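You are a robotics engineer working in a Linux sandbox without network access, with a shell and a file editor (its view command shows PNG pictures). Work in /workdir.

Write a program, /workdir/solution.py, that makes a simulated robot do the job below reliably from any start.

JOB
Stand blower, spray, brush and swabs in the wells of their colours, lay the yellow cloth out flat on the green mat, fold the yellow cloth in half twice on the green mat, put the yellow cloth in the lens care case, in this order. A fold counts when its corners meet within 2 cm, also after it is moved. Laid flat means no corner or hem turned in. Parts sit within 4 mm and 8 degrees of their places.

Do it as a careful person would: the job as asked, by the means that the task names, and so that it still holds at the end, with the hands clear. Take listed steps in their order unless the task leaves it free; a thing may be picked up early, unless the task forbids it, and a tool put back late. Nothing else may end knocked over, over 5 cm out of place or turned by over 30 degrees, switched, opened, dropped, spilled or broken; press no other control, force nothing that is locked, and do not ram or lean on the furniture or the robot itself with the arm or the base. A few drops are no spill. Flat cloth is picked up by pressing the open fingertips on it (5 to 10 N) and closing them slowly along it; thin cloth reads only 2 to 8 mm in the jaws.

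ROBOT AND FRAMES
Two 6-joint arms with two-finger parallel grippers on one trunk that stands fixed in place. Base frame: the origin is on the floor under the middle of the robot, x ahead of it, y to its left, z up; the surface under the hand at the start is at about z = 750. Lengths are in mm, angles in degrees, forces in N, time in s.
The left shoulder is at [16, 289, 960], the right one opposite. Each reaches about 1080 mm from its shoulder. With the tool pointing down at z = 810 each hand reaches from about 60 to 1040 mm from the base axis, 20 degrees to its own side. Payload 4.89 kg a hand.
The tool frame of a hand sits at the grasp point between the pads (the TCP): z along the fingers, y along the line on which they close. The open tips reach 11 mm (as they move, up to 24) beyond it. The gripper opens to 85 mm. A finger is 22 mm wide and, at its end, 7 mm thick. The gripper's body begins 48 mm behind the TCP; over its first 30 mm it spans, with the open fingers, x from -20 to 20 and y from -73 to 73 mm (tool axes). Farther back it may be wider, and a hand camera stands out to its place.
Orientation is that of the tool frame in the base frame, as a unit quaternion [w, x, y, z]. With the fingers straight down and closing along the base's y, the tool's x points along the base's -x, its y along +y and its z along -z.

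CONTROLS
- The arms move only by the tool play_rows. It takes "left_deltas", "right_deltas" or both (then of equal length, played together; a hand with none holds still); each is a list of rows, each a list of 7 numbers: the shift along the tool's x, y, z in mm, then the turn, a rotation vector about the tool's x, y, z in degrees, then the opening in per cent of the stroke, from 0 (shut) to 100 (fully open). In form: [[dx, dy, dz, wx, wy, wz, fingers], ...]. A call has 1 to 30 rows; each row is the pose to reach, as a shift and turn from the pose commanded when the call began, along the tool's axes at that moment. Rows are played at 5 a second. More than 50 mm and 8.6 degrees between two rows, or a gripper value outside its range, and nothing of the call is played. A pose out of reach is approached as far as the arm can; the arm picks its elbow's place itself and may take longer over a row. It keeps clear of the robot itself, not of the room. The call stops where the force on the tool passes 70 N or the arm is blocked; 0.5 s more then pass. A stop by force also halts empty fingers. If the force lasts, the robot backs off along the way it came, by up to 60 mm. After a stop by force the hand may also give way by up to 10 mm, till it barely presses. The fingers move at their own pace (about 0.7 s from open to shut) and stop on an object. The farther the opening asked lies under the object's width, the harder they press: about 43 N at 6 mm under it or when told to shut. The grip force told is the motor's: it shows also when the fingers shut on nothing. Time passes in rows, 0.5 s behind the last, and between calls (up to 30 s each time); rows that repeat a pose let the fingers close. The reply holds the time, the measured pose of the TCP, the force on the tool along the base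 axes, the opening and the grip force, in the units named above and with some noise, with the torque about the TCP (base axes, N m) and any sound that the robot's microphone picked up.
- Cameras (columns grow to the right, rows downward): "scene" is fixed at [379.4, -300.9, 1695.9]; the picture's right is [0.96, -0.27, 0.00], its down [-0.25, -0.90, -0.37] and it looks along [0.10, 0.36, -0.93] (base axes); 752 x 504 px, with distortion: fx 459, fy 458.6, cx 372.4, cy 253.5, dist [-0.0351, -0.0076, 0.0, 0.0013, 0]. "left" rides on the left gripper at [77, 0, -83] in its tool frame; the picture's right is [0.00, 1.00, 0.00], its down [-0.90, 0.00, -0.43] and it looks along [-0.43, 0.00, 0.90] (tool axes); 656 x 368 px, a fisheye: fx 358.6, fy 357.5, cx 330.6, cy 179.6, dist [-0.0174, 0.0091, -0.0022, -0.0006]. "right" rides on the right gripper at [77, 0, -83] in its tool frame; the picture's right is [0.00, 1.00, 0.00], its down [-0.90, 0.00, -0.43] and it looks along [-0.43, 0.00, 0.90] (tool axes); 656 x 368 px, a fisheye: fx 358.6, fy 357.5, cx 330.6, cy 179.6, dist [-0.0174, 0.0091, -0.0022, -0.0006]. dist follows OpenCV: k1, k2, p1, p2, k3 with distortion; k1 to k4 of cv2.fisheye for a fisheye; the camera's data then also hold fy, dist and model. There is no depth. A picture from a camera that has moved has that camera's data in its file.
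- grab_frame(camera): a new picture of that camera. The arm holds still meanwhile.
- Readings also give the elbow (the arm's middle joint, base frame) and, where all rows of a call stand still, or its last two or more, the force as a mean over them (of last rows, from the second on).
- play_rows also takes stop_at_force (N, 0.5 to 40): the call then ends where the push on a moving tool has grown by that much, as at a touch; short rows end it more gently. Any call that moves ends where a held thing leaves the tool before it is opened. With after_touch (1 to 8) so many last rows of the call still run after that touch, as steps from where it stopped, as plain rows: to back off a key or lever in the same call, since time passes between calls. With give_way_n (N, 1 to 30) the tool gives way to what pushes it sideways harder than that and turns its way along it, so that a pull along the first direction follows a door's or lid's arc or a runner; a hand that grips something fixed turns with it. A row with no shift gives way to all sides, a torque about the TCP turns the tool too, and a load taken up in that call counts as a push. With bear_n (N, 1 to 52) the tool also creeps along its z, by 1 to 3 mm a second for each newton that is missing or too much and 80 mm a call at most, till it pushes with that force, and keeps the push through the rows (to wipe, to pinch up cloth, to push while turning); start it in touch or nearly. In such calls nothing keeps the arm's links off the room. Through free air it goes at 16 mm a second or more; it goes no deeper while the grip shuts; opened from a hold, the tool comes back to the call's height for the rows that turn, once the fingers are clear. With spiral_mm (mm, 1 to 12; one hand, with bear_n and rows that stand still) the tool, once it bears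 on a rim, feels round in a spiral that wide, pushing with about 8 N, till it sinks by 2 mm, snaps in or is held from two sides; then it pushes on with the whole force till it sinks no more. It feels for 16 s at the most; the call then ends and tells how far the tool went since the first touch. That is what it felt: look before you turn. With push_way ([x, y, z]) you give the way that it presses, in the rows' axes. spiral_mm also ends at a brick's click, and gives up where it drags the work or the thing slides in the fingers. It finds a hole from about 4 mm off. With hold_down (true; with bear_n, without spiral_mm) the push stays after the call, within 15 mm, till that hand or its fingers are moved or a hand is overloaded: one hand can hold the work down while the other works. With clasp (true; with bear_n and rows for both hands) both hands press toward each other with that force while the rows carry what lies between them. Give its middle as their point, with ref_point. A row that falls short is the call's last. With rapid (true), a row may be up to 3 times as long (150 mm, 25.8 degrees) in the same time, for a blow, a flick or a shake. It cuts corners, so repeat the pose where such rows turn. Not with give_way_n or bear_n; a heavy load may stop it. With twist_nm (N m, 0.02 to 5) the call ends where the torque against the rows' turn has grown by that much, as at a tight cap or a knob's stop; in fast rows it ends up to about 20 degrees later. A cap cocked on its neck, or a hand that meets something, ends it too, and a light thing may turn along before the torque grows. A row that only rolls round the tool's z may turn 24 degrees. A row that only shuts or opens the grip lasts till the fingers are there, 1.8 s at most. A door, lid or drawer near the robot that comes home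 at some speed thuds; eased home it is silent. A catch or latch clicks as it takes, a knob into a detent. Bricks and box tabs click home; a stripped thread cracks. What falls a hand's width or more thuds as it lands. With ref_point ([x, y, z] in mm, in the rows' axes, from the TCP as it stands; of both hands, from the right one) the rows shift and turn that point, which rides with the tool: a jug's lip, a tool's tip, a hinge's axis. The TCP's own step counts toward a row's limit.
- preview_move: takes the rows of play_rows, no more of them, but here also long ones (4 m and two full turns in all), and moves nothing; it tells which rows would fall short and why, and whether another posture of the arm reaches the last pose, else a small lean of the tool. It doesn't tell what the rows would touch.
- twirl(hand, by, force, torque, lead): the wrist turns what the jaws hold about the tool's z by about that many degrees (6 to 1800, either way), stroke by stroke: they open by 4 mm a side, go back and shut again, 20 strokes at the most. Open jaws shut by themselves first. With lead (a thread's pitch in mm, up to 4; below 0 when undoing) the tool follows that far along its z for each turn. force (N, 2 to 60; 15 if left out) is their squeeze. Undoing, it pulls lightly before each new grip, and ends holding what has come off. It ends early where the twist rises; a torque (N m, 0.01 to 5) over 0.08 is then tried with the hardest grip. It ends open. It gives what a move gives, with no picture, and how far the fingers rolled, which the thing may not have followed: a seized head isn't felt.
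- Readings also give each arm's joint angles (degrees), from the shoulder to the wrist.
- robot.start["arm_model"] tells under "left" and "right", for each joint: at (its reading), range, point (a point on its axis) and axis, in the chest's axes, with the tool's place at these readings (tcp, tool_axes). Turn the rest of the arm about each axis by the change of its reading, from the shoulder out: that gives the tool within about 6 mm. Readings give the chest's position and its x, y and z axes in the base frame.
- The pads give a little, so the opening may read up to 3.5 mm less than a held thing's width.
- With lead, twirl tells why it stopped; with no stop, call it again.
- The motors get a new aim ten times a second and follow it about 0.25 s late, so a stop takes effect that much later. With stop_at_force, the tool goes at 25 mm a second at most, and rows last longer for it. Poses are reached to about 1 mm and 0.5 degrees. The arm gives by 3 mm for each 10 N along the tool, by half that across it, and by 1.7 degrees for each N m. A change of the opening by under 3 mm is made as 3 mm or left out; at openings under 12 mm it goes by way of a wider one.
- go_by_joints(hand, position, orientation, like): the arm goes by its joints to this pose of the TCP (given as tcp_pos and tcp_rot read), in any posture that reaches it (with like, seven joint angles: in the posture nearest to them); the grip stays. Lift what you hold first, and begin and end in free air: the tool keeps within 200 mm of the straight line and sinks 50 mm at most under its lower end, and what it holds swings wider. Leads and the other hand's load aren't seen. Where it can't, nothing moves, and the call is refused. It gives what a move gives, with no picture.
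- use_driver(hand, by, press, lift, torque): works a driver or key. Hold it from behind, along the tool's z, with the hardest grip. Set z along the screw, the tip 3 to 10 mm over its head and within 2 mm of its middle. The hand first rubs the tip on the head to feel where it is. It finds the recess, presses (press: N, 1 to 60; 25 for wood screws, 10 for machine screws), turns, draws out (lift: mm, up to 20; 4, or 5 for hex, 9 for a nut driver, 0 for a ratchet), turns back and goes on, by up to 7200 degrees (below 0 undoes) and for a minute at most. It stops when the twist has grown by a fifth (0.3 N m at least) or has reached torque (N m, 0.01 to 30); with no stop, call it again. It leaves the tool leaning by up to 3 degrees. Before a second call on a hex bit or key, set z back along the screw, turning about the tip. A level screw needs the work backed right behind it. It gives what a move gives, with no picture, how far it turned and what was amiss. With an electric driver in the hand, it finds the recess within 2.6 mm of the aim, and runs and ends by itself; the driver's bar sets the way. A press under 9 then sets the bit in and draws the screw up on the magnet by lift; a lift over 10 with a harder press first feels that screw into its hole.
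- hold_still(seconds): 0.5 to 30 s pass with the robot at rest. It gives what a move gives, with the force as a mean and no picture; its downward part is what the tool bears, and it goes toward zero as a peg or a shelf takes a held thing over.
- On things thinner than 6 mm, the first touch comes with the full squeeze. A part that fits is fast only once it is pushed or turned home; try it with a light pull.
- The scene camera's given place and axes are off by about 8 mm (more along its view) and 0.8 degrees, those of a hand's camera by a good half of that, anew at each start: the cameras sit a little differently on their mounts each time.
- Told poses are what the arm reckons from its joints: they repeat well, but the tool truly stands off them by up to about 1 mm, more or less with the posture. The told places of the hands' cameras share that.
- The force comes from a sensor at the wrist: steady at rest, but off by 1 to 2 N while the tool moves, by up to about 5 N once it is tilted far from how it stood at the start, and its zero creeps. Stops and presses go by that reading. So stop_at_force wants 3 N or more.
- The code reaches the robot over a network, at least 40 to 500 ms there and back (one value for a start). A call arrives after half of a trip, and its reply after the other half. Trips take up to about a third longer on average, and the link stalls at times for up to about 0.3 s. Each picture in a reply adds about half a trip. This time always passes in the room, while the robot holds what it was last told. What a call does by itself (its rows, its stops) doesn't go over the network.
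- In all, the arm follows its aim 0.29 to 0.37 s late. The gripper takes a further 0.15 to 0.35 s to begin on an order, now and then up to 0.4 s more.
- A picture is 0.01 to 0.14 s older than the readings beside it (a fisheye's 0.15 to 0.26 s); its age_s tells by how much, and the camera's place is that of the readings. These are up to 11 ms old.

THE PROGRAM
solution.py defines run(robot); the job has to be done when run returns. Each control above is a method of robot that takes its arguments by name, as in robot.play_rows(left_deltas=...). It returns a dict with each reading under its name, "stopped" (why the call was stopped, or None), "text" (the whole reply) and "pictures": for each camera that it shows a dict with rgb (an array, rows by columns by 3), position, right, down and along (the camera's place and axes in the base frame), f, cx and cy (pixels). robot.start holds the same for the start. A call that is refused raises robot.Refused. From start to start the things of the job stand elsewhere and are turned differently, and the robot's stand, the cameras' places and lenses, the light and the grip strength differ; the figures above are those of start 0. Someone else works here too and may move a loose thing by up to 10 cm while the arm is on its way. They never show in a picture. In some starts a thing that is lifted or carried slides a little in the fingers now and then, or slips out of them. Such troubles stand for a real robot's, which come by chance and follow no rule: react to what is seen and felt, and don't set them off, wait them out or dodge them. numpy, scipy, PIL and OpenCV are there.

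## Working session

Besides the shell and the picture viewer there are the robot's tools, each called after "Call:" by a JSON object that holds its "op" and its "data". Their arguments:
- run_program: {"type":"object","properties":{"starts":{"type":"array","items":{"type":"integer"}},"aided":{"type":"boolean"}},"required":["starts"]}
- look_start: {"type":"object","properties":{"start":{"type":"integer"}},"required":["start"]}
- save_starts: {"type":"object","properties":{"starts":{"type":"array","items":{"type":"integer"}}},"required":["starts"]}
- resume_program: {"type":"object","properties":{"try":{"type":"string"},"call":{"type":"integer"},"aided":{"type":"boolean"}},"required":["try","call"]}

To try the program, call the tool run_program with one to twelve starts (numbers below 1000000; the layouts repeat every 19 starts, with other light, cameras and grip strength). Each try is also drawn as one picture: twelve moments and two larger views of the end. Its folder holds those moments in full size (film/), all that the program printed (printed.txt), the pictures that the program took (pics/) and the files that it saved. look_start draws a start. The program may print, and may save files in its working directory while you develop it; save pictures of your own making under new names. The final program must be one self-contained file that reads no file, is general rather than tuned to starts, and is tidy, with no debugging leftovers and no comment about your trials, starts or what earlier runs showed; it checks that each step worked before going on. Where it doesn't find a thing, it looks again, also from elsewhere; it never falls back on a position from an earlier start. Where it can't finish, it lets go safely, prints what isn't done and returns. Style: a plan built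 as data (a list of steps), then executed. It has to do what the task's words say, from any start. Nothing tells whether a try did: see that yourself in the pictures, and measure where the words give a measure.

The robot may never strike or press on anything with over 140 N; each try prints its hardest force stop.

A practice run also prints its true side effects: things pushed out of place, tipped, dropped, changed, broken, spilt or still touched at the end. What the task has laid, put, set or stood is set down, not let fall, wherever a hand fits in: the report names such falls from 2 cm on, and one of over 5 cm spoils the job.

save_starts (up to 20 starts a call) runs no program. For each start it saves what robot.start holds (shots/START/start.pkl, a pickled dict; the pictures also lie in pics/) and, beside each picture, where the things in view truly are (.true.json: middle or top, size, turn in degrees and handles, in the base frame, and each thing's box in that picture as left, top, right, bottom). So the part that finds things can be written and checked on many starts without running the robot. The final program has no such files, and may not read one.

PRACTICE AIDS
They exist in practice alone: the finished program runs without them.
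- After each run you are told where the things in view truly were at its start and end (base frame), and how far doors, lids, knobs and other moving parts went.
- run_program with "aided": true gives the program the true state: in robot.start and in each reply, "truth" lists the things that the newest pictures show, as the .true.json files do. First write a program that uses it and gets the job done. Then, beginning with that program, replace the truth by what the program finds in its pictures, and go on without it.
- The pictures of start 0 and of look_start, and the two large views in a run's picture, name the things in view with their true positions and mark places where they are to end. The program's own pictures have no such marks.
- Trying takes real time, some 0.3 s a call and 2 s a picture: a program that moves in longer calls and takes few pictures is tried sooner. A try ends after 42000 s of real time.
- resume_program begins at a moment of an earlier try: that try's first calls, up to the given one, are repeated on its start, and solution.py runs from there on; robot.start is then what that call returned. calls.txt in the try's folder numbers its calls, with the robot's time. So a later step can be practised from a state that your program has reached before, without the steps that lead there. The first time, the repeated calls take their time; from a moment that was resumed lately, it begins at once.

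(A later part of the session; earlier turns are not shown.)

```bash
cd /workdir/dev; cat src/40_items.py; cat src/90_main.py
```

```text
# ---------------------------------------------------------------- the work place

CLEAR_Z = 905.0     # a hand's grasp point at this height passes over everything on the table
ITEM_TRIES = 8
TIME_LIMIT = 1450.0


class Bench:
    """The robot and what is known of the things before it."""

    def __init__(self, robot):
        self.rig = Rig(robot)
        self.mat = None
        self.case = None
        self.case_home = None
        self.loose = {}     # item name -> where it stands on the table
        self.stood = []     # the items in their wells
        self.heap = np.zeros((0, 2))
        self.cloth = None
        self.ridge = 0      # which hem of the cloth was held last: 1 the far one, -1 the near one
        self.own_corners = []   # where the corners of the folded cloth lie
        self.busy = None    # the hand that carries something
        self.leeway = 0.0   # by how much the folded cloth may be larger than a neat one
        self.outlooks = itertools.cycle([(0, 280), (-110, 400), (110, 170)])

    def mind_time(self):
        if self.rig.readings['time_s'] > TIME_LIMIT:
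            raise Trouble('it takes too long')

    def on_mat(self, x, y):
        return self.mat.middle + turned([x, y], self.mat.angle)

    def idle_gap(self, hand):
        return self.rig.aim[hand].gap if hand == self.busy else OPEN

    def rest_pose(self, hand):
        return Pose(np.array([340.0, OUTWARD[hand] * 520, 1030.0]), 0.0, self.idle_gap(hand))

    def park(self, *hands):
        rig = self.rig
        away = [hand for hand in hands if norm(rig.aim[hand].pos - self.rest_pose(hand).pos) > 10]
        if away:
            rig.move({hand: rig.over(hand, self.rest_pose(hand), CLEAR_Z) for hand in away})

    def within_reach(self, hand, pose):
        """A pose, drawn toward the shoulder as far as needed."""
        for _ in range(40):
            if self.rig.reaches(hand, pose):
                break
            pose = pose._replace(pos=pose.pos + at(unit(heading(self.rig.shoulder[hand] - pose.pos)), 0) * 10)
        return pose

    def look(self, hand, pose):
        pose = pose._replace(gap=self.idle_gap(hand))
        self.rig.go(hand, *self.rig.over(hand, pose, CLEAR_Z), hold=2)
        return self.rig.view(hand)

    def look_at(self, hand, xy, height, yaw=0.0):
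        """A view with a place in the middle of the part of the picture that the fingers leave free."""
        return self.look(hand, self.within_reach(hand, camera_over(xy, height, yaw, 0.3 * (height - TABLE_Z))))

    def overview(self):
        """Views of the whole work place, from the scene camera and from both hands, each time from elsewhere."""
        ahead, aside = next(self.outlooks)
        self.park(*HANDS)
        return [self.rig.view('scene'), *[self.look_at(hand, self.on_mat(ahead, OUTWARD[hand] * aside), 1150) for hand in HANDS]]


def survey(bench):
    """Finds the mat, measures how the cameras sit, then finds the case, the items and the cloth."""
    rig = bench.rig
    start_views = [View(picture) for picture in rig.robot.start['pictures'].values()]
    bench.park(*HANDS)
    shots = [('scene', rig.picture('scene'))]
    ahead = np.array([600.0, 0.0])
    mat = find_mat([View(shots[0][1])], ahead, 500) or find_mat(start_views, ahead, 500)
    for hand in HANDS:
        if mat is None:
            mat = find_mat([bench.look_at(hand, ahead + [0, OUTWARD[hand] * 100], 1250)], ahead, 500)
            bench.park(hand)
    if mat is None:
        raise Trouble('the green mat is not in sight')
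    bench.mat = mat
    for yaw, height, back in ((80, 1010, 90), (0, 1100, 130), (-80, 1050, 110)):
        rig.move({hand: [camera_over(bench.on_mat(-40, OUTWARD[hand] * 240), height, OUTWARD[hand] * yaw, back)]
                  for hand in HANDS}, hold=2)
        shots += [(hand, rig.picture(hand)) for hand in HANDS]
    rig.mounts, misses = fit_mounts(shots, mat.middle)
    note('mounts', rig.mounts, len(misses), np.median(misses))
    views = [View(picture, rig.mounts[name]) for name, picture in shots]
    bench.mat = find_mat(views, mat.middle, 300) or mat
    bench.case = find_case(views[:1] + views[1::2], bench.on_mat(0, 250), 300)
    if bench.case is None:
        locate_case(bench, 'left')
    take_stock(bench, views[:1] + views[2::2], bench.on_mat(0, -280), 300)


def take_stock(bench, views, near, half):
    """Notes where the loose items and the cloth are."""
    for item in ITEMS:
        if item not in bench.stood:
            place = find_item(views, item, near, half, exclude=lambda xy: in_case(bench, xy))
            if place is not None:
                bench.loose[item.name] = place
    plan = Plan(views[0], near, half, TABLE_Z + 15, 10.0)
    bench.heap = plan.xy[largest_patch(is_colour(plan.rgb, 'yellow'))]


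def in_case(bench, xy):
    return box_distance(xy, bench.case.middle, CASE_SIZE, bench.case.angle) < 8


def locate_case(bench, hand, view=None):
    """Finds the case again: in a given view, then from above, then from everywhere."""
    near = bench.case.middle if bench.case else bench.on_mat(0, 250)
    case = view and find_case([view], near, 130)
    case = case or find_case([bench.look_at(hand, near, 1100)], near, 200)
    case = case or find_case(bench.overview(), bench.on_mat(0, 200), 450)
    if not case:
        raise Trouble('the lens care case is not in sight')
    bench.case = case
    return case


# ---------------------------------------------------------------- standing the items

def obstacles(bench, but=None):
    """Places, radii and top heights of what stands about."""
    things = [(bench.loose[i.name], i.width / 2, TABLE_Z + item_height(i))
              for i in ITEMS if i.name in bench.loose and i is not but]
    things += [(on_case(bench.case, i.well), i.width / 2, CASE_FLOOR_Z + item_height(i)) for i in bench.stood]
    return things


def hand_clearance(bench, xy, yaw, but=None):
    """The room between a low hand (fingers, knuckles and camera) and the things that stand about."""
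    room = [min(box_distance(place, xy, (34, 136), yaw), box_distance(place, xy - unit(yaw) * 70, (50, 40), yaw) + 25) - radius
            for place, radius, _ in obstacles(bench, but)]
    return min(room, default=100.0)


def grasp_yaw(bench, hand, item, place, liked):
    def merit(yaw):
        tips = place + np.outer([-1, 1], unit(yaw + 90)) * (item.width / 2 + 16)
        cloth = min(norm(bench.heap[:, None] - tips).min(initial=30.0), 30)
        return min(hand_clearance(bench, place, yaw, item), 25) + 0.4 * cloth - 0.02 * abs(yaw - liked)
    return max(bench.rig.bearing(hand, place) + np.arange(-140, 141, 10), key=merit)


def carry_path(bench, item, start, goal):
    """Poses that take an item from one pose to another, as low as the things on the way allow."""
    count = int(max(norm(goal.pos[:2] - start.pos[:2]) / 15, 1)) + 1
    poses = [between(start, goal, share) for share in np.linspace(0, 1, count + 1)]
    xy = np.array([pose.pos[:2] for pose in poses])
    foot = np.full(len(xy), MAT_Z + 12)
    foot[box_distance(xy, bench.case.middle, CASE_SIZE, bench.case.angle) < 45] = CASE_TOP_Z + 14
    if len(bench.heap):
        foot[norm(xy[:, None] - bench.heap).min(axis=1) < item.width / 2 + 12] = TABLE_Z + 70
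    for place, radius, top in obstacles(bench, item):
        for k, pose in enumerate(poses):
            if norm(xy[k] - place) < radius + item.width / 2 + 8 or \
                    box_distance(place, xy[k], (30, item.width + 24), pose.yaw) < radius + 4:
                foot[k] = max(foot[k], top + 10)
            elif box_distance(place, xy[k], (40, 140), pose.yaw) < radius + 6:
                foot[k] = max(foot[k], top - item.grip_height - 5)
    foot = ndimage.maximum_filter1d(foot, 3)
    foot = np.max(foot - 15 * np.abs(np.arange(len(xy))[:, None] - np.arange(len(xy))), axis=1)
    lifted = [pose._replace(pos=at(pose.pos, z + item.grip_height)) for pose, z in zip(poses, foot)]
    bends = [k for k in range(len(xy)) if k in (0, len(xy) - 1) or abs(foot[k - 1] - 2 * foot[k] + foot[k + 1]) > 1]
    return [lifted[k] for k in bends] + [goal]


def holds(rig, hand, item):
    return -4.5 < rig.width(hand) - item.width < 7


def backed(pose, length):
    """A pose drawn back along its fingers."""
    return pose._replace(pos=pose.pos - rotation(pose).apply([0, 0, length]))


def seize(bench, hand, item, grip):
    """Goes on to a grip and shuts the fingers on an item; False if they meet something or miss it."""
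    rig = bench.rig
    if not rig.go(hand, grip, step=5, stop_at_force=5):
        rig.go(hand, grip._replace(gap=item.width + 6), grip._replace(gap=item.width - 7), hold=1)
        if holds(rig, hand, item):
            bench.loose.pop(item.name, None)
            bench.busy = hand
            return True
    rig.go(hand, rig.changed(hand, gap=grip.gap), backed(grip, 70))
    return False


def let_go(bench, hand, item):
    """Opens the fingers round an item and draws them clear of it."""
    rig, bench.busy = bench.rig, None
    loose = rig.changed(hand, gap=min(item.width + 24, 60))
    rig.go(hand, loose, hold=2)
    rig.go(hand, backed(loose, item_height(item) - item.grip_height + 35), step=15)


def put_down(bench, hand, item):
    """Lowers the held item till it touches, and lets go."""
    bench.rig.go(hand, bench.rig.changed(hand, -45), step=4, stop_at_force=4)
    let_go(bench, hand, item)


def set_down(bench, hand, item):
    """Stands the held item on a free place of the mat; it may hang lower in the fingers than it was taken."""
    rig, place = bench.rig, free_spot(bench, item)
    above = rig.changed(hand, pos=at(place, MAT_Z + item.grip_height + 10))
    rig.go(hand, *[pose._replace(pos=pose.pos + 25 * UP) for pose in carry_path(bench, item, rig.aim[hand], above)], step=30)
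    put_down(bench, hand, item)
    bench.loose[item.name] = place


def room_at(bench, item, xy):
    """How far a place is from the other things."""
    return min(*[norm(xy - place) - radius for place, radius, _ in obstacles(bench, item)],
               box_distance(xy, bench.case.middle, CASE_SIZE, bench.case.angle) + 20,
               norm(bench.heap - xy).min(initial=200.0) + 20)


def mat_places(bench):
    return [bench.on_mat(x - 10, y - 20) for x, y in grid((80, 20), (100, 20))]


def free_spot(bench, item):
    """A place on the mat, clear of other things, that both hands reach."""
    places = [xy for xy in mat_places(bench) if all(bench.rig.reaches(h, Pose(at(xy, CLEAR_Z), 0.0, OPEN), 25) for h in HANDS)]
    return max(places, key=lambda xy: min(room_at(bench, item, xy), 95) - 0.05 * norm(xy - bench.on_mat(-40, -60)))


def nearest_hand(bench, xy):
    return min(HANDS, key=lambda hand: norm(xy - bench.rig.shoulder[hand][:2]))


def tug_cloth_off(bench, hand, item):
    """Draws the cloth a little away from an item that it touches."""
    rig, place = bench.rig, bench.loose[item.name]
    view = bench.look(hand, camera_over(place, 1030, rig.yaws(hand, place, heading(bench.heap.mean(axis=0) - place), 360)[0], 12))
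    plan = Plan(view, place, 150, TABLE_Z + 25, 2.0)
    yellow = ndimage.binary_opening(is_colour(plan.rgb, 'yellow'), np.ones((3, 3)))
    note('cloth gap', norm(plan.xy[yellow] - place).min(initial=99.0) - item.width / 2)
    if norm(plan.xy[yellow] - place).min(initial=99.0) > item.width / 2 + 8:
        return
    inner = plan.xy[ndimage.binary_erosion(yellow, iterations=7)]
    for xy in sorted(inner, key=lambda xy: abs(norm(xy - place) - 55))[:400:10]:
        end = xy + unit(heading(bench.heap.mean(axis=0) - place)) * 45
        for yaw in rig.yaws(hand, xy, heading(place - xy), 45):
            if all(hand_clearance(bench, p, yaw) > 12 and rig.reaches(hand, Pose(at(p, CLEAR_Z), yaw, 0.0)) for p in (xy, end)):
                if pinch(rig, {hand: Pose(at(xy, CLEAR_Z), yaw, 40.0)}):
                    rig.go(hand, rig.changed(hand, pos=at(end, rig.aim[hand].pos[2] + 10)), step=8)
                    release(rig, [hand], 44)
                return


def pick_item(bench, hand, item, liked_yaw):
    """Takes an upright item from the table; False if it is not standing where it was last seen, or is missed."""
    rig = bench.rig
    gap = item.width + 24
    if norm(bench.heap - bench.loose[item.name]).min(initial=99.0) < item.width / 2 + 25:
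        tug_cloth_off(bench, hand, item)
    place, height = bench.loose[item.name], CLEAR_Z
    for _ in range(5):
        yaw = grasp_yaw(bench, hand, item, place, liked_yaw) if height == CLEAR_Z else rig.aim[hand].yaw
        pose = Pose(at(place, height), yaw, gap)
        if not rig.reaches(hand, pose):
            return False
        rig.go(hand, *(rig.over(hand, pose, CLEAR_Z) if height == CLEAR_Z else [pose]), hold=2)
        view = rig.view(hand)
        seen = find_item([view], item, place, 130, exclude=lambda xy: in_case(bench, xy))
        if seen is None or norm(seen - place) < 15 and not stands_at(view, item, at(seen, TABLE_Z), bench.case, 8):
            break
        shift, place = norm(seen - place), seen
        bench.loose[item.name] = place
        if height < CLEAR_Z and shift < 4:
            rig.go(hand, pose._replace(pos=at(place, height)))
            if seize(bench, hand, item, rig.changed(hand, pos=at(place, TABLE_Z + item.grip_height))):
                return True
            break
        height = CLEAR_Z if shift > 15 else TABLE_Z + item_height(item) + tip_reach(gap) + 8
    del bench.loose[item.name]
    return False


def well_poses(bench, hand, item):
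    """Where the hand holds an item to look at its well, and where the item then stands in it."""
    well = on_case(bench.case, item.well)
    for yaw in (*bench.rig.yaws(hand, well, bench.case.angle + 180, 360), *bench.rig.yaws(hand, well, bench.case.angle, 360)):
        across = unit(bench.case.angle + 90)
        looking = Pose(at(well - 45 * across, CASE_TOP_Z + 18 + item.grip_height), yaw, item.width - 7)
        seated = looking._replace(pos=at(well, CASE_FLOOR_Z + item.grip_height))
        if all(bench.rig.reaches(hand, p._replace(pos=at(p.pos, CLEAR_Z + 20))) for p in (looking, seated)):
            return looking, seated
    return None


def lower_into(rig, hand, mouth):
    """Lowers an item from 9 mm over its well, feeling round the rim if it catches; True once it is in."""
    def depth():
        return mouth.pos[2] - 9 - rig.pos(hand)[2]

    rig.go(hand, mouth._replace(pos=at(mouth.pos, rig.aim[hand].pos[2])), mouth, step=15, hold=1)
    rig.go(hand, mouth._replace(pos=mouth.pos - [0, 0, 38]), step=3, stop_at_force=5)
    caught = depth()
    note('depth', caught)
    if caught > 11:
        return True
    rig.go(hand, rig.aim[hand], hold=2, bear_n=9, spiral_mm=5)
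    note('spiral', depth(), rig.pos(hand) - mouth.pos)
    return depth() > min(caught + 9, 11)


def put_in_well(bench, hand, item, allowance):
    """Stands the held item in its well; False if it had to be put down elsewhere."""
    rig = bench.rig
    empty = [i for i in ITEMS if i not in bench.stood]
< truncated lines 322-395 >
...right')
            if not stands_in_well(bench, 'left', item):
                bench.stood.remove(item)
                stand_item(bench, item)


def clear_hands(bench):
    """After a mishap: opens the hands where they are and draws them back, up and apart."""
    rig, bench.busy = bench.rig, None
    for hand in HANDS:
        rig.sync(hand)
        for move in (lambda: rig.changed(hand, gap=min(rig.width(hand) + 30, OPEN)), lambda: backed(rig.aim[hand], 40),
                     lambda: rig.changed(hand, pos=rig.aim[hand].pos + [0, OUTWARD[hand] * 25, 60])):
            with contextlib.suppress(Slipped, Blocked):
                rig.go(hand, move(), step=20, hold=1)


# ---------------------------------------------------------------- fallen items

def sight_item(bench, item, near=None):
    """How an item lies or stands, from two close views of each patch of its colour in turn."""
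    if near is None:
        views = bench.overview()
        bench.case = find_case(views, bench.case.middle, 130) or bench.case
        places = paint_places(views, item, bench.case, bench.mat.middle)
        upright = find_item(views[::2], item, bench.on_mat(0, -280), 300, exclude=lambda xy: in_case(bench, xy))
        places = places if upright is None else [upright, *[xy for xy in places if norm(xy - upright) > 45]]
    for place in [near] if near is not None else places[:5]:
        hand = nearest_hand(bench, place)
        if bench.rig.reaches(hand, Pose(at(place, CLEAR_Z), 0.0, OPEN)):
            bench.park(other(hand))
            sight = fit_item([bench.look_at(hand, place + [0, side], 1000) for side in (-75, 75)], item, place, bench.case)
            if sight:
                return sight
    return None if near is None else sight_item(bench, item)


def ground_under(bench, sight):
    """The level above which fingers stay round an item: the mat, the case's floor or, if it lies on them, the case's walls."""
    body = sight.foot + 32 * sight.axis
    if not in_case(bench, body[:2]):
        return MAT_Z
    return CASE_TOP_Z - 1 if body[2] > CASE_TOP_Z + 3 else CASE_FLOOR_Z + 2


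def grip_on(bench, item, sight, yaw, lean):
    """The pose that has the fingertips round an item's body, leaning toward its foot and clear of the ground."""
    pose = Pose(None, yaw, item.width + 20, -unit(heading(sight.axis)) * lean)
    way = rotation(pose).apply([0, 0, 1])
    tips = sight.foot + sight.axis * (item.grip_height - 23) + way * 13 * norm(np.cross(way, sight.axis))
    lowest = ground_under(bench, sight) + 2 + 11 * unit(lean)[1]
    return pose._replace(pos=tips - way * (max(lowest - tips[2], 0) / -way[2] + 23))


def erecting(bench, hand, item, sight):
    """The grip on a lying item, the pose in which it then stands on the same spot, and the room for both; or None."""
    xy, way, tilt = (sight.foot + 30 * sight.axis)[:2], heading(sight.axis), tilt_of(sight.axis)
    for yaw in bench.rig.yaws(hand, xy, way, 360):
        grip = grip_on(bench, item, sight, yaw, min(tilt - 35, 55))
        stand = grip._replace(lean=grip.lean + unit(way) * tilt)
        foot = (rotation(stand) * rotation(grip).inv()).apply(sight.foot - grip.pos)
        stand = stand._replace(pos=at(xy, MAT_Z + 12) - foot, gap=item.width - 7)
        if all(bench.rig.reaches(hand, pose._replace(pos=at(pose.pos, z)), 25) for pose in (grip, stand) for z in (780, CLEAR_Z)):
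            swept = xy + np.outer(np.linspace(-150, 120, 10), unit(way))
            beyond = box_distance(swept, bench.on_mat(-100, 0), MAT_SIZE + [200, 60], bench.mat.angle).max()
            return grip, stand, min(*(room_at(bench, item, p) - 75 for p in swept), -beyond)
    return None


def finger_rooms(bench, grip):
    """How far the ways of the left and the right finger of an upright hand are from the case's walls and wells."""
    rims = [np.linspace(a, b, 100) for a, b in CASE_WALLS] + [item.well + item.well_radius * CIRCLE for item in ITEMS]
    reach = grip.gap / 2 + 10
    return [box_distance(on_case(bench.case, np.concatenate(rims)), grip.pos[:2] + unit(grip.yaw + side) * reach / 2,
                         (22, reach), grip.yaw).min() for side in (90, -90)]


def roll_aside(bench, hand, item, sight, way):
    """Rolls a lying item along a heading, in two strokes of the fingertips; tells the place."""
    rig, body = bench.rig, sight.foot + 35 * sight.axis
    top = standing(Pose(None, rig.yaws(hand, body, way)[0], 14.0), body[:2] + unit(way) * 2, body[2] + item.width / 2)
    for length in (18, 34):
        rig.go(hand, *rig.over(hand, backed(top, 12), rig.aim[hand].pos[2]))
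        rig.go(hand, backed(top, -8), step=3, stop_at_force=3)
        rig.go(hand, rig.changed(hand, pos=rig.aim[hand].pos + at(unit(way) * length, 0)), step=4, hold=1, bear_n=3)
        rig.go(hand, rig.changed(hand, 40), step=20)
    return body[:2] + unit(way) * 25


def fetch(bench, item, sight):
    """Lays a lying item where there is room to stand it up, or rolls it to where it can be taken; tells the place."""
    rig, way = bench.rig, heading(sight.axis)
    options = []
    for hand, xy, goal in itertools.product(HANDS, mat_places(bench)[::3], range(-135, 136, 45)):
        plan = erecting(bench, hand, item, Sight(at(xy - 30 * unit(goal), MAT_Z + item.width / 2), at(unit(goal), 0)))
        for yaw in rig.yaws(hand, sight.foot, way) if plan else []:
            grip = grip_on(bench, item, sight, yaw, 0)
            laid = Pose(at(xy, grip.pos[2] + 8), yaw + wrap(goal - way), item.width - 7)
            if all(rig.reaches(hand, pose._replace(pos=at(pose.pos, CLEAR_Z))) for pose in (grip, laid)):
                options.append((min(plan[2], 25) + min(hand_clearance(bench, grip.pos[:2], yaw, item), 10)
                                - 0.03 * abs(laid.yaw - yaw) - 0.02 * norm(laid.pos - grip.pos), hand, grip, laid))
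    if not options:
        raise Trouble(f'the {item.name} lies out of reach')
    _, hand, grip, laid = max(options, key=lambda option: option[0])
    bench.park(other(hand))
    rig.go(hand, *rig.over(hand, backed(grip, 45), CLEAR_Z))
    left, right = finger_rooms(bench, grip)
    note('rooms', left, right)
    if min(left, right) < 1 and tip_of(grip)[2] < CASE_TOP_Z - 1 or not seize(bench, hand, item, grip):
        return roll_aside(bench, hand, item, sight, grip.yaw + (90 if left > right else -90))
    way_there = np.linspace(grip.pos[:2], laid.pos[:2], 12)
    crowded = any(norm(way_there - place).min() < radius + 85 for place, radius, _ in obstacles(bench, item))
    rig.go(hand, *rig.over(hand, laid, CLEAR_Z if crowded else grip.pos[2] + 42), step=25)
    rig.go(hand, rig.changed(hand, -45), step=3, stop_at_force=4)
    let_go(bench, hand, item)
    return laid.pos[:2]


def set_upright(bench, item):
    """Finds an item that is lost, has fallen or sits askew, and stands it on the mat; False if that fails."""
    rig, near = bench.rig, None
    for fetched in range(4):
        sight = sight_item(bench, item, near)
        if sight is None:
            return False
        xy, tilt = sight.foot[:2], tilt_of(sight.axis)
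        note('SIGHT', sight, tilt)
        if tilt < 12 and not in_case(bench, xy):
            bench.loose[item.name] = xy
            return True
        if tilt < 50:
            hand = nearest_hand(bench, xy)
            bench.park(other(hand))
            grip = grip_on(bench, item, sight, grasp_yaw(bench, hand, item, xy, rig.yaws(hand, xy, bench.case.angle)[0]), tilt)
            rig.go(hand, *rig.over(hand, backed(grip, 65), CLEAR_Z))
            if not seize(bench, hand, item, grip):
                return False
            rig.go(hand, backed(rig.aim[hand], 30), backed(rig.aim[hand], 40)._replace(lean=(0.0, 0.0)), step=10)
            set_down(bench, hand, item)
            return True
        plans = [(hand, *plan) for hand in HANDS if (plan := erecting(bench, hand, item, sight))]
        hand, grip, stand, room = max(plans, key=lambda plan: plan[3], default=(None, None, None, -np.inf))
        if room > -25 * min(fetched, 2) and not in_case(bench, xy):
            bench.park(other(hand))
            rig.go(hand, *rig.over(hand, backed(grip, 45), CLEAR_Z))
            if not seize(bench, hand, item, grip):
                return False
            rig.go(hand, rig.changed(hand, 22), stand._replace(pos=stand.pos + 8 * UP), stand, step=15)
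            put_down(bench, hand, item)
            bench.loose[item.name] = (sight.foot + 30 * sight.axis)[:2]
            return True
        near = fetch(bench, item, sight)
    return False


# ---------------------------------------------------------------- making room on the mat

WORK_SIZE = MAT_SIZE + [40, -10]


def free_table(views, case, near):
    """A map of how far each place is from anything that lies on the table, the case apart."""
    plans = [Plan(view, near, 420, TABLE_Z, 3.0) for view in views]
    bare = np.any([(is_colour(p.rgb, 'wood') | is_colour(p.rgb, 'green')) & p.seen for p in plans], axis=0)
    bare |= box_distance(plans[0].xy, case.middle, CASE_SIZE, case.angle) < 18
    return plans[0], ndimage.distance_transform_edt(~ndimage.binary_opening(~bare, np.ones((4, 4)))) * 3.0


def slide_case(bench, goal):
    """Takes the case by a wall of its tray and slides it to a place."""
    rig, hand = bench.rig, 'left'
    bench.park(other(hand))
    for attempt in range(5):
        case = locate_case(bench, hand)
        miss, turn = norm(goal.middle - case.middle), wrap(goal.angle - case.angle)
        if miss < 12 + 4 * attempt and abs(turn) < 6 + 3 * attempt:
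            return
        grips = []
        for local, along in (((0, -136), 0), ((-98.5, -45), 90), ((98.5, -45), 90)):
            xy = on_case(case, local)
            for yaw in rig.yaws(hand, xy, case.angle + along):
                pose = Pose(at(xy, CASE_TOP_Z + 6), yaw, 24.0)
                end = Pose(at(on_case(goal, local), CASE_TOP_Z + 10), yaw + turn, 0.0)
                if all(rig.reaches(hand, p._replace(pos=at(p.pos, CLEAR_Z))) for p in (pose, end)):
                    crowding = max(24 - norm(bench.cloth.outline - xy).min(), 0) if bench.cloth else 0
                    grips.append((min(hand_clearance(bench, xy, yaw), 50) - 0.3 * xy[1] - 0.05 * abs(yaw) - 10 * crowding, pose, end))
        if not grips or attempt == 4:
            break
        _, pose, end = max(grips, key=lambda grip: grip[0])
        with contextlib.suppress(Slipped, Blocked):
            rig.go(hand, *rig.over(hand, backed(pose, 26), CLEAR_Z))
            if not rig.go(hand, pose, step=5, stop_at_force=6):
                rig.go(hand, pose._replace(gap=0.0), hold=1)
                if rig.width(hand) > 0.4:
                    rig.go(hand, rig.changed(hand, 4), hold=2)
                    rig.go(hand, between(rig.aim[hand], end, 0.03), between(rig.aim[hand], end, 0.97), end, step=8)
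                    rig.go(hand, rig.changed(hand, -4), step=2)
        rig.go(hand, rig.changed(hand, gap=24.0))
        rig.go(hand, rig.changed(hand, 40))
    raise Trouble('the case could not be slid')


def make_room(bench):
    """Slides the case off the part of the mat that the cloth needs."""
    bench.park('right')
    view = bench.look_at('left', bench.case.middle + [30, 60], 1150)
    case = locate_case(bench, 'left', view)
    rim = np.concatenate([on_case(case, np.linspace(a, b, 25)) for a, b in CASE_WALLS[:4]])

    wells = on_case(case, [item.well for item in ITEMS])

    def overlap(shift):
        """How far the case is in the way of the cloth, or its items in the way of a hand's camera."""
        return max(0, *(-box_distance(points + shift, bench.mat.middle, WORK_SIZE + [0, 2 * more], bench.mat.angle).min()
                        for points, more in ((rim, 0), (wells, 78))))

    if overlap(np.zeros(2)) < 15:
        return
    views = [view, bench.look_at('left', case.middle + [60, 140], 1120, -70), bench.rig.view('scene')]
    plan, room = free_table(views, case, case.middle + [0, 60])
    front = turned(rim - bench.mat.middle, -bench.mat.angle)[:, 0].min() + MAT_SIZE[0] / 2
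    over_table = rim[turned(rim - bench.mat.middle, -bench.mat.angle)[:, 0] > 50 - MAT_SIZE[0] / 2]

    def cost(shift):
        tight = max(15 - min(plan.read(room, over_table + shift * [1, share]).min() for share in (0.5, 1)), 0)
        return norm(shift) + 6 * overlap(shift) + 30 * tight + 30 * max(min(front, 0) - front - shift[0], 0)

    shift = min(grid((60, 10), (110, 5)) + [-20, 110], key=cost)
    note('shift', shift, cost(shift))
    bench.case_home = bench.case_home or case
    slide_case(bench, Spot(case.middle + shift, case.angle))


def case_back(bench):
    if bench.case_home is not None:
        slide_case(bench, bench.case_home)
        bench.case_home = None


# ---------------------------------------------------------------- the plan

# again: the step to go back to when this one finds the cloth out of shape.
Step = namedtuple('Step', 'name action again', defaults=[None])
MAKE_ROOM = 'make room on the mat'
PLAN = [
    Step('look over the table', survey),
    *[Step(f'stand the {item.name} in its well', functools.partial(stand_item, item=item)) for item in ITEMS],
    Step(MAKE_ROOM, make_room),
    Step('check the items before the cloth', check_items),
    Step('lay the cloth out flat', lay_flat, MAKE_ROOM),
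    Step('fold the cloth in half', fold_once, MAKE_ROOM),
    Step('fold the cloth in half again', fold_again, MAKE_ROOM),
    Step('put the cloth in the case', pack, MAKE_ROOM),
    Step('put the case back in its place', case_back),
    Step('check the items', check_items),
    Step('check the cloth', check_packed, MAKE_ROOM),
]
SETBACKS = 4


def execute(bench, plan):
    """Does the steps in their order and tells the names of those that are not done."""
    names = [step.name for step in plan]
    index, setbacks = 0, 0
    while index < len(plan):
        step = plan[index]
        try:
            step.action(bench)
            note('DONE', step.name); save_state(bench, str(index))
            index += 1
        except (Spoiled, Slipped, Blocked) as mishap:
            note('SETBACK', step.name, repr(mishap), traceback.format_exc()[-400:])
            if not isinstance(mishap, Spoiled):
                give_up_hold(bench)
            setbacks += 1
            if setbacks > SETBACKS:
                break
            bench.leeway = max(bench.rig.readings['time_s'] - 1000, 0) / 40
            index = names.index(step.again or step.name)
        except (Trouble, bench.rig.robot.Refused) as trouble:
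            print(f'Cannot {step.name}: {trouble}')
            break
    return names[index:]


def run(robot):
    bench = Bench(robot)
    undone = execute(bench, PLAN)
    with contextlib.suppress(Trouble, Slipped, Blocked, robot.Refused):
        if undone:
            give_up_hold(bench)
            case_back(bench)
        bench.park(*HANDS)
    print('Not done: ' + '; '.join(undone) if undone else 'The job is done.')
```

```bash
cd /workdir/dev; sed -n 312,390p src/50_cloth.py; sed -n 318,400p src/40_items.py
```

```text
def is_on_mat(bench, cloth):
    return box_distance(cloth.outline, bench.mat.middle, MAT_SIZE, bench.mat.angle).max() < 2


def lay_flat(bench):
    near = bench.cloth.middle if bench.cloth else bench.heap.mean(axis=0) if len(bench.heap) else search_cloth(bench)
    tried, stale, widest, draws = [], 0, 0.0, 0
    for attempt in range(FLAT_ROUNDS):
        bench.mind_time()
        cloth = see_cloth(bench, near)
        to_smooth = draws > 0 and can_smooth(bench, cloth)
        if is_flat(cloth, 0 if to_smooth else np.clip(2 * (attempt - 4), 0, 13)) and is_on_mat(bench, cloth):
            return
        stale, widest = (0, cloth.area) if cloth.area > 1.04 * widest else (stale + 1, widest)
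        near = cloth_home(bench)
        own = [corner for xy in bench.own_corners if (corner := corner_near(cloth, xy, 50))]
        cloth = cloth._replace(corners=own or cloth.corners)
        try:
            if in_case(bench, cloth.middle):
                near = hang_out(bench, cloth, attempt)
            elif norm(cloth.outline.mean(axis=0) - near) > 110:
                near = tow(bench, cloth)
            elif to_smooth:
                draws, stale = draws - 1, stale - 1
                smooth(bench, cloth)
            elif (stale < 3 or is_spread(cloth)) and (hem := best_hem(bench, cloth, tried)):
                _, grips, turn, lay, ends = hem
                tried = tried[-1:] + [ends]
                if pinch(bench.rig, grips):
                    spread(bench, grips, turn, lay)
                    tried, draws = [ends] if is_open(cloth) and abs(turn) < 45 else [], 2
            else:
                near, stale, widest = hang_out(bench, cloth, attempt), 0, 0.0
        except (Slipped, Blocked) as mishap:
            note('MISHAP', mishap)
            give_up_hold(bench)
    raise Trouble('the yellow cloth does not lie flat')


# ---------------------------------------------------------------- folding

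def box_corner(cloth, x, y):
    return cloth.middle + turned(cloth.size / 2 * [x, y], cloth.angle)


def corner_of(cloth, x, y):
    """The outline's corner by a corner of its rectangle."""
    corner = corner_near(cloth, box_corner(cloth, x, y), 22)
    return corner.tip if corner else box_corner(cloth, x, y)


def edge_along(cloth, start, way):
    """Where a line from a place inside the cloth crosses its outline."""
    offsets = cloth.outline - start
    ahead = offsets[(offsets @ way > 0) & (np.abs(cross(way, offsets)) < 9)] @ way
    if not len(ahead):
        raise Spoiled
    return start + way * np.median(ahead)


def is_strip(cloth, allowance=0):
    return ((np.abs(cloth.size - [CLOTH_SIDE / 2, CLOTH_SIDE]) < 14 + allowance).all()
            and cloth.area > (0.88 - allowance / 500) * cloth.size.prod())


def is_packet(cloth, allowance):
    """Corners that miss each other make the twice folded cloth longer or wider than half its side, or less square."""
    return (cloth.size.max() < CLOTH_SIDE / 2 + 12.5 + allowance and cloth.size.min() > CLOTH_SIDE / 2 - 4 - allowance
            and cloth.area > (0.925 - allowance / 200) * cloth.size.prod())


def still_there(bench, grips):
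    """Goes over some grips and looks whether the cloth's outline is where it was last seen; gives the last view if so."""
    rig, cloth = bench.rig, bench.cloth
    rig.move({hand: rig.over(hand, backed(standing(grip, grip.pos, MAT_Z), 130), CLEAR_Z) for hand, grip in grips.items()}, hold=2)
    for hand, grip in grips.items():
        plan = Plan(rig.view(hand), grip.pos, 110, MAT_Z + 2, 2.0)
def put_in_well(bench, hand, item, allowance):
    """Stands the held item in its well; False if it had to be put down elsewhere."""
    rig = bench.rig
    empty = [i for i in ITEMS if i not in bench.stood]
    for _ in range(3):
        poses = well_poses(bench, hand, item)
        if poses is None:
            break
        looking, seated = poses
        rig.go(hand, *carry_path(bench, item, rig.aim[hand], looking), step=35, hold=2)
        view = rig.view(hand)
        slide = slid_by(view, item, rig.pos(hand) - item.grip_height * UP, bench.case, allowance)
        if slide is None:
            break
        case = find_well(view, bench.case, item, empty)
        if case is None:
            rig.go(hand, rig.changed(hand, 170), hold=2)
            locate_case(bench, hand, rig.view(hand))
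            continue
        bench.case = case
        height = WELL_TOP_Z + 9 + item.grip_height + max(slide - 2, 0)
        if lower_into(rig, hand, seated._replace(pos=at(on_case(case, item.well), height))):
            let_go(bench, hand, item)
            return True
        rig.go(hand, rig.changed(hand, 30), step=15)
        break
    set_down(bench, hand, item)
    return False


def stands_in_well(bench, hand, item):
    """Looks at a well from its side, and from another side if that shows something amiss."""
    rig = bench.rig
    for side in (-1, 1):
        well = on_case(bench.case, item.well)
        pose = camera_over(well + unit(bench.case.angle + 90) * side * 120, 1010,
                           rig.yaws(hand, well, bench.case.angle)[0], 50)
        view = bench.look(hand, bench.within_reach(hand, pose))
        case = locate_case(bench, hand, view)
        if stands_at(view, item, at(on_case(case, item.well), CASE_FLOOR_Z), case, 6.5):
            return True
    return False


def stand_item(bench, item):
    rig = bench.rig
    for attempt in range(ITEM_TRIES):
        bench.mind_time()
        try:
            if item.name not in bench.loose and not set_upright(bench, item):
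                continue
            above = Pose(at(bench.loose[item.name], CLEAR_Z), 0.0, OPEN)
            takers = [hand for hand in HANDS[::-1] if rig.reaches(hand, above, 20)]
            if not takers:
                raise Trouble(f'the {item.name} is out of reach')
            hand = next((h for h in takers if well_poses(bench, h, item)), takers[0])
            bench.park(other(hand))
            poses = well_poses(bench, hand, item)
            if (pick_item(bench, hand, item, poses[0].yaw if poses else rig.aim[hand].yaw)
                    and put_in_well(bench, hand, item, 0.06 * min(attempt, 4)) and stands_in_well(bench, hand, item)):
                bench.stood.append(item)
                return
        except (Slipped, Blocked) as mishap:
            note('MISHAP', mishap)
            bench.loose.pop(item.name, None)
            clear_hands(bench)
    raise Trouble(f'the {item.name} does not stand in its well')


def check_items(bench):
    """Stands again what no longer stands properly in its well."""
    bench.park('right')
    row = on_case(bench.case, (0, -60))
    view = bench.look('left', bench.within_reach('left', camera_over(row, 1080, bench.rig.yaws('left', row, bench.case.angle)[0], 80)))
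    case = locate_case(bench, 'left', view)
    for item in list(bench.stood):
        if not stands_at(view, item, at(on_case(case, item.well), CASE_FLOOR_Z), case, 6.5):
            bench.park('right')
            if not stands_in_well(bench, 'left', item):
                bench.stood.remove(item)
                stand_item(bench, item)
```

```bash
cd /workdir; python3 dev/sm.py 044 231 239; grep -n "case\|DONE\|SETBACK" runs/044_start239/log.txt | cut -c1-200 | head -60
```

```text
== 044_start231  p MISHAP stopped in row 12 (left hand): the held DONE@1614(473.5)
  c200 1632s o0.4 t45 90,68,214,190 a0.39 216x166 <142 94 72 124 144 138 83> p
  c211 1829s o0.45 t41 63,149,222,174 a0.44 220x204 <87 93 99 106 126> p
  c221 2029s o0.5 t37 72,145,232,194 a0.48 204x232 <85 68 137 105 126> p S207/0.0
  c237 2438s o0.83 t38 147,236,245,230 a0.85 246x246 <86 125 92 89> p S218/180.
  c250 2719s o0.95 t16 229,229,244,233 a0.95 239x250 <88 112 89 86> p S219/180.
  c263 2993s o0.96 t16 234,232,245,233 a0.96 240x250 <86 97 86 80> D
  c270 3066s o1.0 t11 244,246,246,242 a1.01 250x250 <97 88 88 87> p
  c287 3423s o0.52 t14 246,2,246,8 a0.51 126x251 <95 91 92 90> p TAKEN True [2.9, 4.0]
  c315 3934s o0.27 t18 7,2,16,10 a0.27 132x128 <95 96 90 94> Gfold217 SCOOP3.6 Glaid11
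  c349 4500s o0.27 t18 7,1,11,5 a0.28 136x132 <96 91 88 101> Gtray11 DONE@4500(832.9) DONE@4618(856.6)
  c367 4652s o0.29 t24 16,3,22,6 a0.3 141x138 <102 100 86 95> Gtray22 SETBACK check the cloth Spoiled() Traceback (mo DONE@4796(907.7)
  c388 4805s o0.29 t23 17,4,22,5 a0.3 141x139 <102 101 84 97> p
  c400 5159s o0.33 t37 50,146,91,32 a0.32 134x203 <116 105 122 135 129 84 137> p S186/180.
  c413 5483s o0.49 t27 52,235,103,162 a0.49 155x240 <114 86 105 105 79> p S223/180.
  c426 5964s o0.58 t30 111,227,74,196 a0.57 168x243 <84 96 145 106 133 102> p S218/180. LATE
== 044_start239  MISHAP stopped in row 5 (left hand): the held  MISHAP stopped in row 23 (right hand): the hel DONE@2013(670.9)
  c273 2032s o0.38 t55 88,150,197,97 a0.37 146x234 <88 136 71 130> p
  c284 2275s o0.48 t36 119,138,139,165 a0.48 224x187 <128 98 98 78> p S161/0.0
  c300 2594s o0.95 t15 242,231,177,205 a0.96 254x246 <93 90 125 143 89> D
  c307 2690s o0.98 t18 245,246,184,213 a0.98 253x251 <89 92 114 89> D
  c314 2782s o1.0 t20 245,247,189,219 a0.99 254x249 <88 92 114 90> p S221/0.0
  c330 3089s o0.96 t17 234,244,232,242 a0.97 241x251 <90 87 85 91> D
  c337 3171s o0.99 t10 244,244,246,245 a1.02 249x251 <90 100 87 90> p
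  c354 3520s o0.52 t14 6,244,20,235 a0.52 129x252 <92 87 87 92> p TAKEN True [2.3, 3.7]
  c382 4075s o0.27 t19 10,12,18,14 a0.27 133x128 <92 97 98 94> Gfold218 SCOOP4.8 Glaid24
  c414 4619s o0.27 t19 8,15,24,22 a0.29 136x133 <86 87 92 88> Gtray24 DONE@4619(1003.1) DONE@4727(1029.8)
  c430 4747s o0.28 t21 8,15,24,22 a0.29 136x134 <87 87 93 87> Gtray24
6:[11 16.4|84] case [633.71 244.29 241.96] 3.04 0.93
11:[11 16.4|125] DONE look over the table
49:[38 110.8|378] case [631.5  247.01 240.39] 2.7 0.57
101:[81 204.2|653] case [631.37 246.9  240.37] 2.67 0.42
146:[118 287.8|941] case [631.42 247.06 240.41] 2.71 0.79
198:[156 385.8|1242] case [630.83 246.39 240.56] 1.7 0.68
200:[156 385.8|1242] DONE stand the blower in its well
228:[177 430.9|1364] case [631.02 246.85 240.34] 2.96 0.6
285:[219 555.2|1715] case [642.35 279.82 215.72] 2.51 0.86
287:[219 555.2|1715] DONE stand the spray in its well
312:[235 591.8|1814] case [642.8  279.3  215.65] 2.5 0.84
314:[235 591.8|1814] DONE stand the brush in its well
338:[250 623.9|1893] case [651.09 267.67 215.76] 2.49 0.28
339:[250 623.9|1895] case [642.95 278.98 215.69] 2.49 0.7
341:[250 623.9|1895] DONE stand the swabs in its well
346:[253 635.1|1918] case [642.33 279.6  215.75] 2.85 0.76
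353:[258 644.6|1939] case [642.03 280.16 215.79] 2.91 0.82
364:[268 667.1|2005] case [640.31 414.92 216.02] 2.96 0.76
365:[268 667.1|2005] DONE make room on the mat
369:[270 670.9|2013] case [640.52 415.06 216.05] 2.88 0.88
374:[270 670.9|2013] DONE check the items before the cloth
470:[337 840.5|3171] DONE lay the cloth out flat
501:[354 881.3|3520] DONE fold the cloth in half
550:[382 942.0|4075] DONE fold the cloth in half again
555:[385 950.1|4094] case [640.32 415.08 216.08] 2.88 0.82
584:[405 983.1|4418] case [640.84 414.81 216.08] 2.84 0.66
597:[414 1003.1|4619] case [640.43 414.9  216.12] 2.1 0.79
602:[414 1003.1|4619] DONE put the cloth in the case
606:[416 1006.2|4628] case [640.58 414.79 216.1 ] 2.13 0.8
617:[426 1029.8|4727] case [641.15 278.84 215.8 ] 1.83 0.64
618:[426 1029.8|4727] DONE put the case back in its place
622:[428 1033.5|4736] case [641.15 279.44 215.78] 2.13 0.93
627:[428 1033.5|4736] DONE check the items
631:[430 1037.4|4747] case [641.41 279.25 215.88] 2.11 0.81
636:[430 1037.4|4747] DONE check the cloth
```

```bash
cd /workdir; sed -n 228,287p runs/044_start239/log.txt | cut -c1-260; echo; grep -n "put the cloth in the case" -A32 runs/044_start231/log.txt | cut -c1-260 | head -60; ls runs/044_start231/ | tr '\n' ' ' | cut -c1-3000
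```

```text
[177 430.9|1364] case [631.02 246.85 240.34] 2.96 0.6
[177 430.9|1365] item spray [473. -30.] 0.35
[178 436.2|1378] move None {} ('left', array([ 339.8,  519.5, 1030.1]), array([0. , 0.7, 0.1]), 85.1)
[179 439.1|1384] move None {} ('right', array([ 477.8, -102. ,  916.6]), array([ 0.2, -0.2,  0.6]), 85.1)
[180 439.1|1386] view right
[181 442.3|1393] move None {} ('right', array([477.3,  49.2, 917. ]), array([-0.1, -0.3,  0.2]), 85.1)
[182 442.3|1395] view right
[182 442.3|1396] fits [(0.97, 0.92, array([476., -11., 762.]), array([ 0.09, -0.99,  0.14])), (0.97, 0.93, array([474., -11., 768.]), array([ 0.15, -0.99, -0.05])), (1.27, 0.97, array([483., -68., 765.]), array([-0.16,  0.99,  0.05]))]
[182 442.3|1396] SIGHT Sight(foot=array([483.28, -68.06, 765.47]), axis=array([-0.16,  0.99,  0.05])) 86.92
[183 447.7|1407] move None {} ('right', array([478.2, -38.5, 822.1]), array([ 0.2, -0.2,  0. ]), 50.4)
[183 447.7|1407] rooms 194.4 216.41
[184 450.6|1415] move None {'stop_at_force': 5} ('right', array([478.1, -38.7, 777.8]), array([-0.1, -0.1,  0.1]), 50.4)
[185 453.0|1422] move None {} ('right', array([478.1, -38.7, 777.8]), array([ 0. , -0.3,  0.1]), 29.7)
[186 455.8|1432] move None {} ('right', array([451.8,  59.9, 785.7]), array([ 0.4, -0.7,  0.2]), 29.7)
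[187 457.7|1439] move stopped in row 5 (right hand): the force on the tool changed by as much as was asked; the commanded pose now lies on the row's line, as far along as the tool got {'stop_at_force': 4} ('right', array([451.8,  60. , 778.1]), array([ 0.4, -0
[188 459.9|1445] move None {} ('right', array([451.8,  60. , 778.1]), array([ 0.2, -0.6,  0.4]), 54.5)
[189 461.9|1450] move None {} ('right', array([451.6,  59.6, 842.8]), array([ 0.2, -0.6, -0.5]), 54.5)
[190 466.4|1460] move None {} ('right', array([ 341.1, -521.4, 1026.9]), array([ 0.2, -0.1, -0.1]), 85.1)
[191 470.8|1469] move None {} ('left', array([454.6, -16. , 919.9]), array([-0.3,  0. ,  0.4]), 85.1)
[192 470.8|1472] view left
[193 473.9|1479] move None {} ('left', array([453.9, 134.8, 917. ]), array([-0.7,  1.2, -0.3]), 85.1)
[194 473.9|1482] view left
[194 473.9|1483] fits [(0.94, 0.92, array([427.,  77., 770.]), array([ 0.71, -0.7 , -0.07])), (0.93, 0.92, array([428.,  77., 769.]), array([ 0.7 , -0.71, -0.02])), (1.24, 0.96, array([468.,  37., 766.]), array([-0.7,  0.7,  0.1]))]
[194 473.9|1483] SIGHT Sight(foot=array([467.55,  37.02, 765.66]), axis=array([-0.7,  0.7,  0.1])) 84.38
[195 478.3|1490] move None {} ('left', array([ 339.8,  520.3, 1030.9]), array([-0.5,  0.4, -0.3]), 85.1)
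[196 484.9|1504] move None {} ('right', array([413.9,  90.6, 808.1]), array([-2.2, -0.3, -0.3]), 51.3)
[197 487.9|1511] move None {'stop_at_force': 5} ('right', array([438.1,  66.4, 778.6]), array([-2.8, -0.4, -0.3]), 51.3)
[198 490.2|1516] move None {} ('right', array([438. ,  66.4, 778.6]), array([-2.8, -0.2,  0.2]), 29.7)
[199 494.0|1529] move None {} ('right', array([453. ,  51.2, 806.7]), array([ 2.1, -0.4,  0.3]), 29.7)
[200 495.8|1534] move stopped in row 4 (right hand): the force on the tool changed by as much as was asked; the commanded pose now lies on the row's line, as far along as the tool got {'stop_at_force': 4} ('right', array([452.7,  51.4, 798.9]), array([2.4, 0. 
[201 498.0|1541] move None {} ('right', array([452.7,  51.4, 798.9]), array([ 2.2, -0.5,  0.7]), 54.5)
[202 500.0|1547] move None {} ('right', array([479.1,  25.1, 852.4]), array([1.9, 0. , 0. ]), 54.5)
[203 506.0|1565] move None {} ('right', array([ 340.5, -520.2, 1029. ]), array([ 0.4, -0.1,  0.2]), 84.0)
[204 510.7|1575] move None {} ('left', array([446.1,  58.3, 904.7]), array([-0.5,  0.6, -0.5]), 53.6)
[205 510.7|1578] view left
[205 510.7|1578] item spray [446.41  58.11] 0.9
[205 510.7|1578] stands spray 0.89 [0.39 0.28] 0.94
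[206 513.2|1582] move None {} ('left', array([446.9,  59.3, 860.9]), array([-0.3,  0.5,  0. ]), 53.6)
[207 513.2|1584] view left
[207 513.2|1584] item spray [446.88  58.66] 0.93
[207 513.2|1584] stands spray 0.55 [ 0.18 -0.06] 0.96
[208 515.3|1588] move None {} ('left', array([446.9,  58.4, 861.1]), array([-0.7,  0.9, -0.1]), 53.6)
[209 518.9|1596] move None {'stop_at_force': 5} ('left', array([447.1,  59. , 803.2]), array([-0.6,  0.9, -0.2]), 53.6)
[210 521.1|1602] move None {} ('left', array([447.3,  59. , 803.4]), array([-0.4,  0.6,  0.3]), 29.9)
[211 525.1|1613] move None {} ('left', array([686.7, 235.1, 851.3]), array([-1.4,  0.4, -0.9]), 29.9)
[212 525.1|1615] view left
[212 525.1|1615] slid spray 0 0.94
[212 525.1|1615] well [ 631.64  247.03 -119.57    0.08] [0.14 0.06] 0.7
[213 528.1|1623] move None {} ('left', array([726.1, 213.9, 834.2]), array([-0.4,  0.8,  0. ]), 29.9)
[214 530.5|1632] move stopped in row 7 (left hand): the force on the tool changed by as much as was asked; the commanded pose now lies on the row's line, as far along as the tool got {'stop_at_force': 5} ('left', array([726.2, 214.7, 820.7]), array([-1. ,  0.4
[214 530.5|1632] depth 4.3
[215 548.0|1696] move None {'bear_n': 9, 'spiral_mm': 5} ('left', array([716.1, 213.1, 807.8]), array([ 2.5, -8.1,  5.6]), 29.9)
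[215 548.0|1696] spiral 17.2 [-10.06  -1.14 -26.2 ]
[216 550.7|1704] move None {} ('left', array([716. , 213.2, 807.3]), array([-0.2,  0.5, -0.3]), 54.5)
[217 552.7|1708] move None {} ('left', array([716.1, 216.8, 868.6]), array([-0.3,  0.5, -0.7]), 54.5)
[218 555.2|1713] move None {} ('left', array([634.1, 299.2, 926.9]), array([-0.6,  0.2, -0.6]), 85.1)
[219 555.2|1715] view left
[219 555.2|1715] case [642.35 279.82 215.72] 2.51 0.86
[219 555.2|1715] stands spray 0.47 [-0.04  0.36] 0.94
[219 555.2|1715] DONE stand the spray in its well

534:[349 832.9|4500] DONE put the cloth in the case
535-[349 832.9|4500] STATE 10
536-[350 835.7|4506] move None {} ('left', array([ 721.4,  368.5, 1017.9]), array([-0.8,  0.5, -0.4]), 85.2)
537-[351 835.7|4508] view left
538-[351 835.7|4508] case [749.36 368.74  93.16] 1.82 0.67
539-[352 839.1|4516] move None {} ('left', array([799.8, 274. , 809.7]), array([-0.5, -0.2, -0.4]), 24.1)
540-[353 841.2|4521] move None {'stop_at_force': 6} ('left', array([800. , 274.2, 784.1]), array([-1. ,  0.3, -0.1]), 24.1)
541-[354 843.2|4530] move None {} ('left', array([800. , 273.8, 784.1]), array([ 0.3, -1.6,  0.4]), 4.0)
542-[355 844.8|4537] move None {} ('left', array([800. , 274.1, 786.8]), array([-1.3,  1.3, -3.7]), 4.0)
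543-[356 848.5|4584] move None {} ('left', array([842.2, 187.3, 796.3]), array([ 0.2,  8.4, 13.8]), 4.0)
544-[357 849.9|4595] move None {} ('left', array([842.2, 187.4, 796.3]), array([-2.2, 10.3, 20.1]), 4.0)
545-[358 852.3|4605] move None {} ('left', array([842.3, 187.7, 796.6]), array([-0.7,  0.1, -0.3]), 24.1)
546-[359 853.4|4609] move None {} ('left', array([840.4, 184.6, 823.8]), array([-0.7, -0.1, -0.3]), 24.1)
547-[360 856.6|4616] move None {} ('left', array([ 720.3,  368.8, 1017. ]), array([-0.7, -0.1, -0.3]), 85.2)
548-[361 856.6|4618] view left
549-[361 856.6|4618] case [777.61 283.96  92.48] 1.84 0.75
550-[361 856.6|4618] DONE put the case back in its place
551-[361 856.6|4618] STATE 11
552-[362 861.3|4627] move None {} ('left', array([837.4, 289.1, 996.8]), array([-1. ,  0.4, -0.1]), 85.2)
553-[363 861.3|4629] view left
554-[363 861.3|4630] case [777.33 284.31  92.48] 2.08 0.82
555-[363 861.3|4630] stands blower 2.53 [0.26 0.3 ] 0.74
556-[363 861.3|4630] stands spray 1.24 [0.14 0.21] 0.9
557-[363 861.3|4630] stands brush 0.17 [0.5  0.19] 0.71
558-[363 861.3|4630] stands swabs 0.38 [-0.02  0.13] 0.94
559-[363 861.3|4630] DONE check the items
560-[363 861.3|4630] STATE 12
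561-[364 866.2|4641] move None {} ('left', array([793.1, 286.5, 997.1]), array([-0.3, -0.1, -0.2]), 85.2)
562-[365 866.2|4643] view left
563-[366 868.8|4649] move None {} ('left', array([ 749.6,  284.2, 1016.8]), array([-0.4,  0.1, -0.6]), 85.2)
564-[367 868.8|4651] view left
565-[367 868.8|4652] case [777.22 283.86  92.53] 1.85 0.72
566-[367 868.8|4652] TRUE seen [[871, 207, 760], [880, 194, 758], [878, 192, 759], [872, 213, 758]] open 0.29 top 776.0 sides [16.0, 3.0, 22.0, 6.0]
calls.txt film film.png log.txt pics printed.txt solution.py state_0.pkl state_1.pkl state_10.pkl state_11.pkl state_12.pkl state_2.pkl state_3.pkl state_4.pkl state_5.pkl state_6.pkl state_7.pkl state_8.pkl state_9.pkl v014_left.pkl v016_left.pkl v021_left.pkl v028_left.pkl v030_left.pkl v032_left.pkl v037_left.pkl v043_left.pkl v046_right.pkl v057_right.pkl v059_right.pkl v069_left.pkl v071_left.pkl v083_scene.pkl v085_left.pkl v087_right.pkl v090_left.pkl v092_left.pkl v094_left.pkl v096_left.pkl v101_scene.pkl v103_left.pkl v105_right.pkl v108_left.pkl v110_left.pkl v112_left.pkl v114_left.pkl v119_scene.pkl v121_left.pkl v123_right.pkl v126_left.pkl v128_left.pkl v130_left.pkl v132_left.pkl v138_left.pkl v145_left.pkl v148_right.pkl v150_right.pkl v160_left.pkl v162_left.pkl v167_left.pkl v174_left.pkl v176_left.pkl v178_left.pkl v179_scene.pkl v181_left.pkl v191_left.pkl v193_left.pkl v195_left.pkl v197_left.pkl v200_right.pkl v210_left.pkl v211_right.pkl v220_left.pkl v221_right.pkl v233_left.pkl v234_right.pkl v236_left.pkl v237_right.pkl v249_left.pkl v250_right.pkl v262_left.pkl v263_right.pkl v269_left.pkl v270_right.pkl v272_left.pkl v273_right.pkl v281_right.pkl v286_left.pkl v287_right.pkl v289_left.pkl v290_right.pkl v293_right.pkl v295_right.pkl v298_right.pkl v301_right.pkl v305_right.pkl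 v309_right.pkl v314_left.pkl v315_right.pkl v318_left.pkl v320_left.pkl v323_left.pkl v325_left.pkl v327_left.pkl v329_left.pkl v331_left.pkl v333_left.pkl v335_left.pkl v337_left.pkl v338_scene.pkl v342_left.pkl v347_left.pkl v349_left.pkl v351_left.pkl v361_left.pkl v363_left.pkl v365_left.pkl v367_left.pkl v369_left.pkl v371_left.pkl v372_scene.pkl v374_left.pkl v384_left.pkl v386_left.pkl v388_left.pkl v399_left.pkl v400_right.pkl v412_left.pkl v413_right.pkl v425_left.pkl v426_right.pkl 
```

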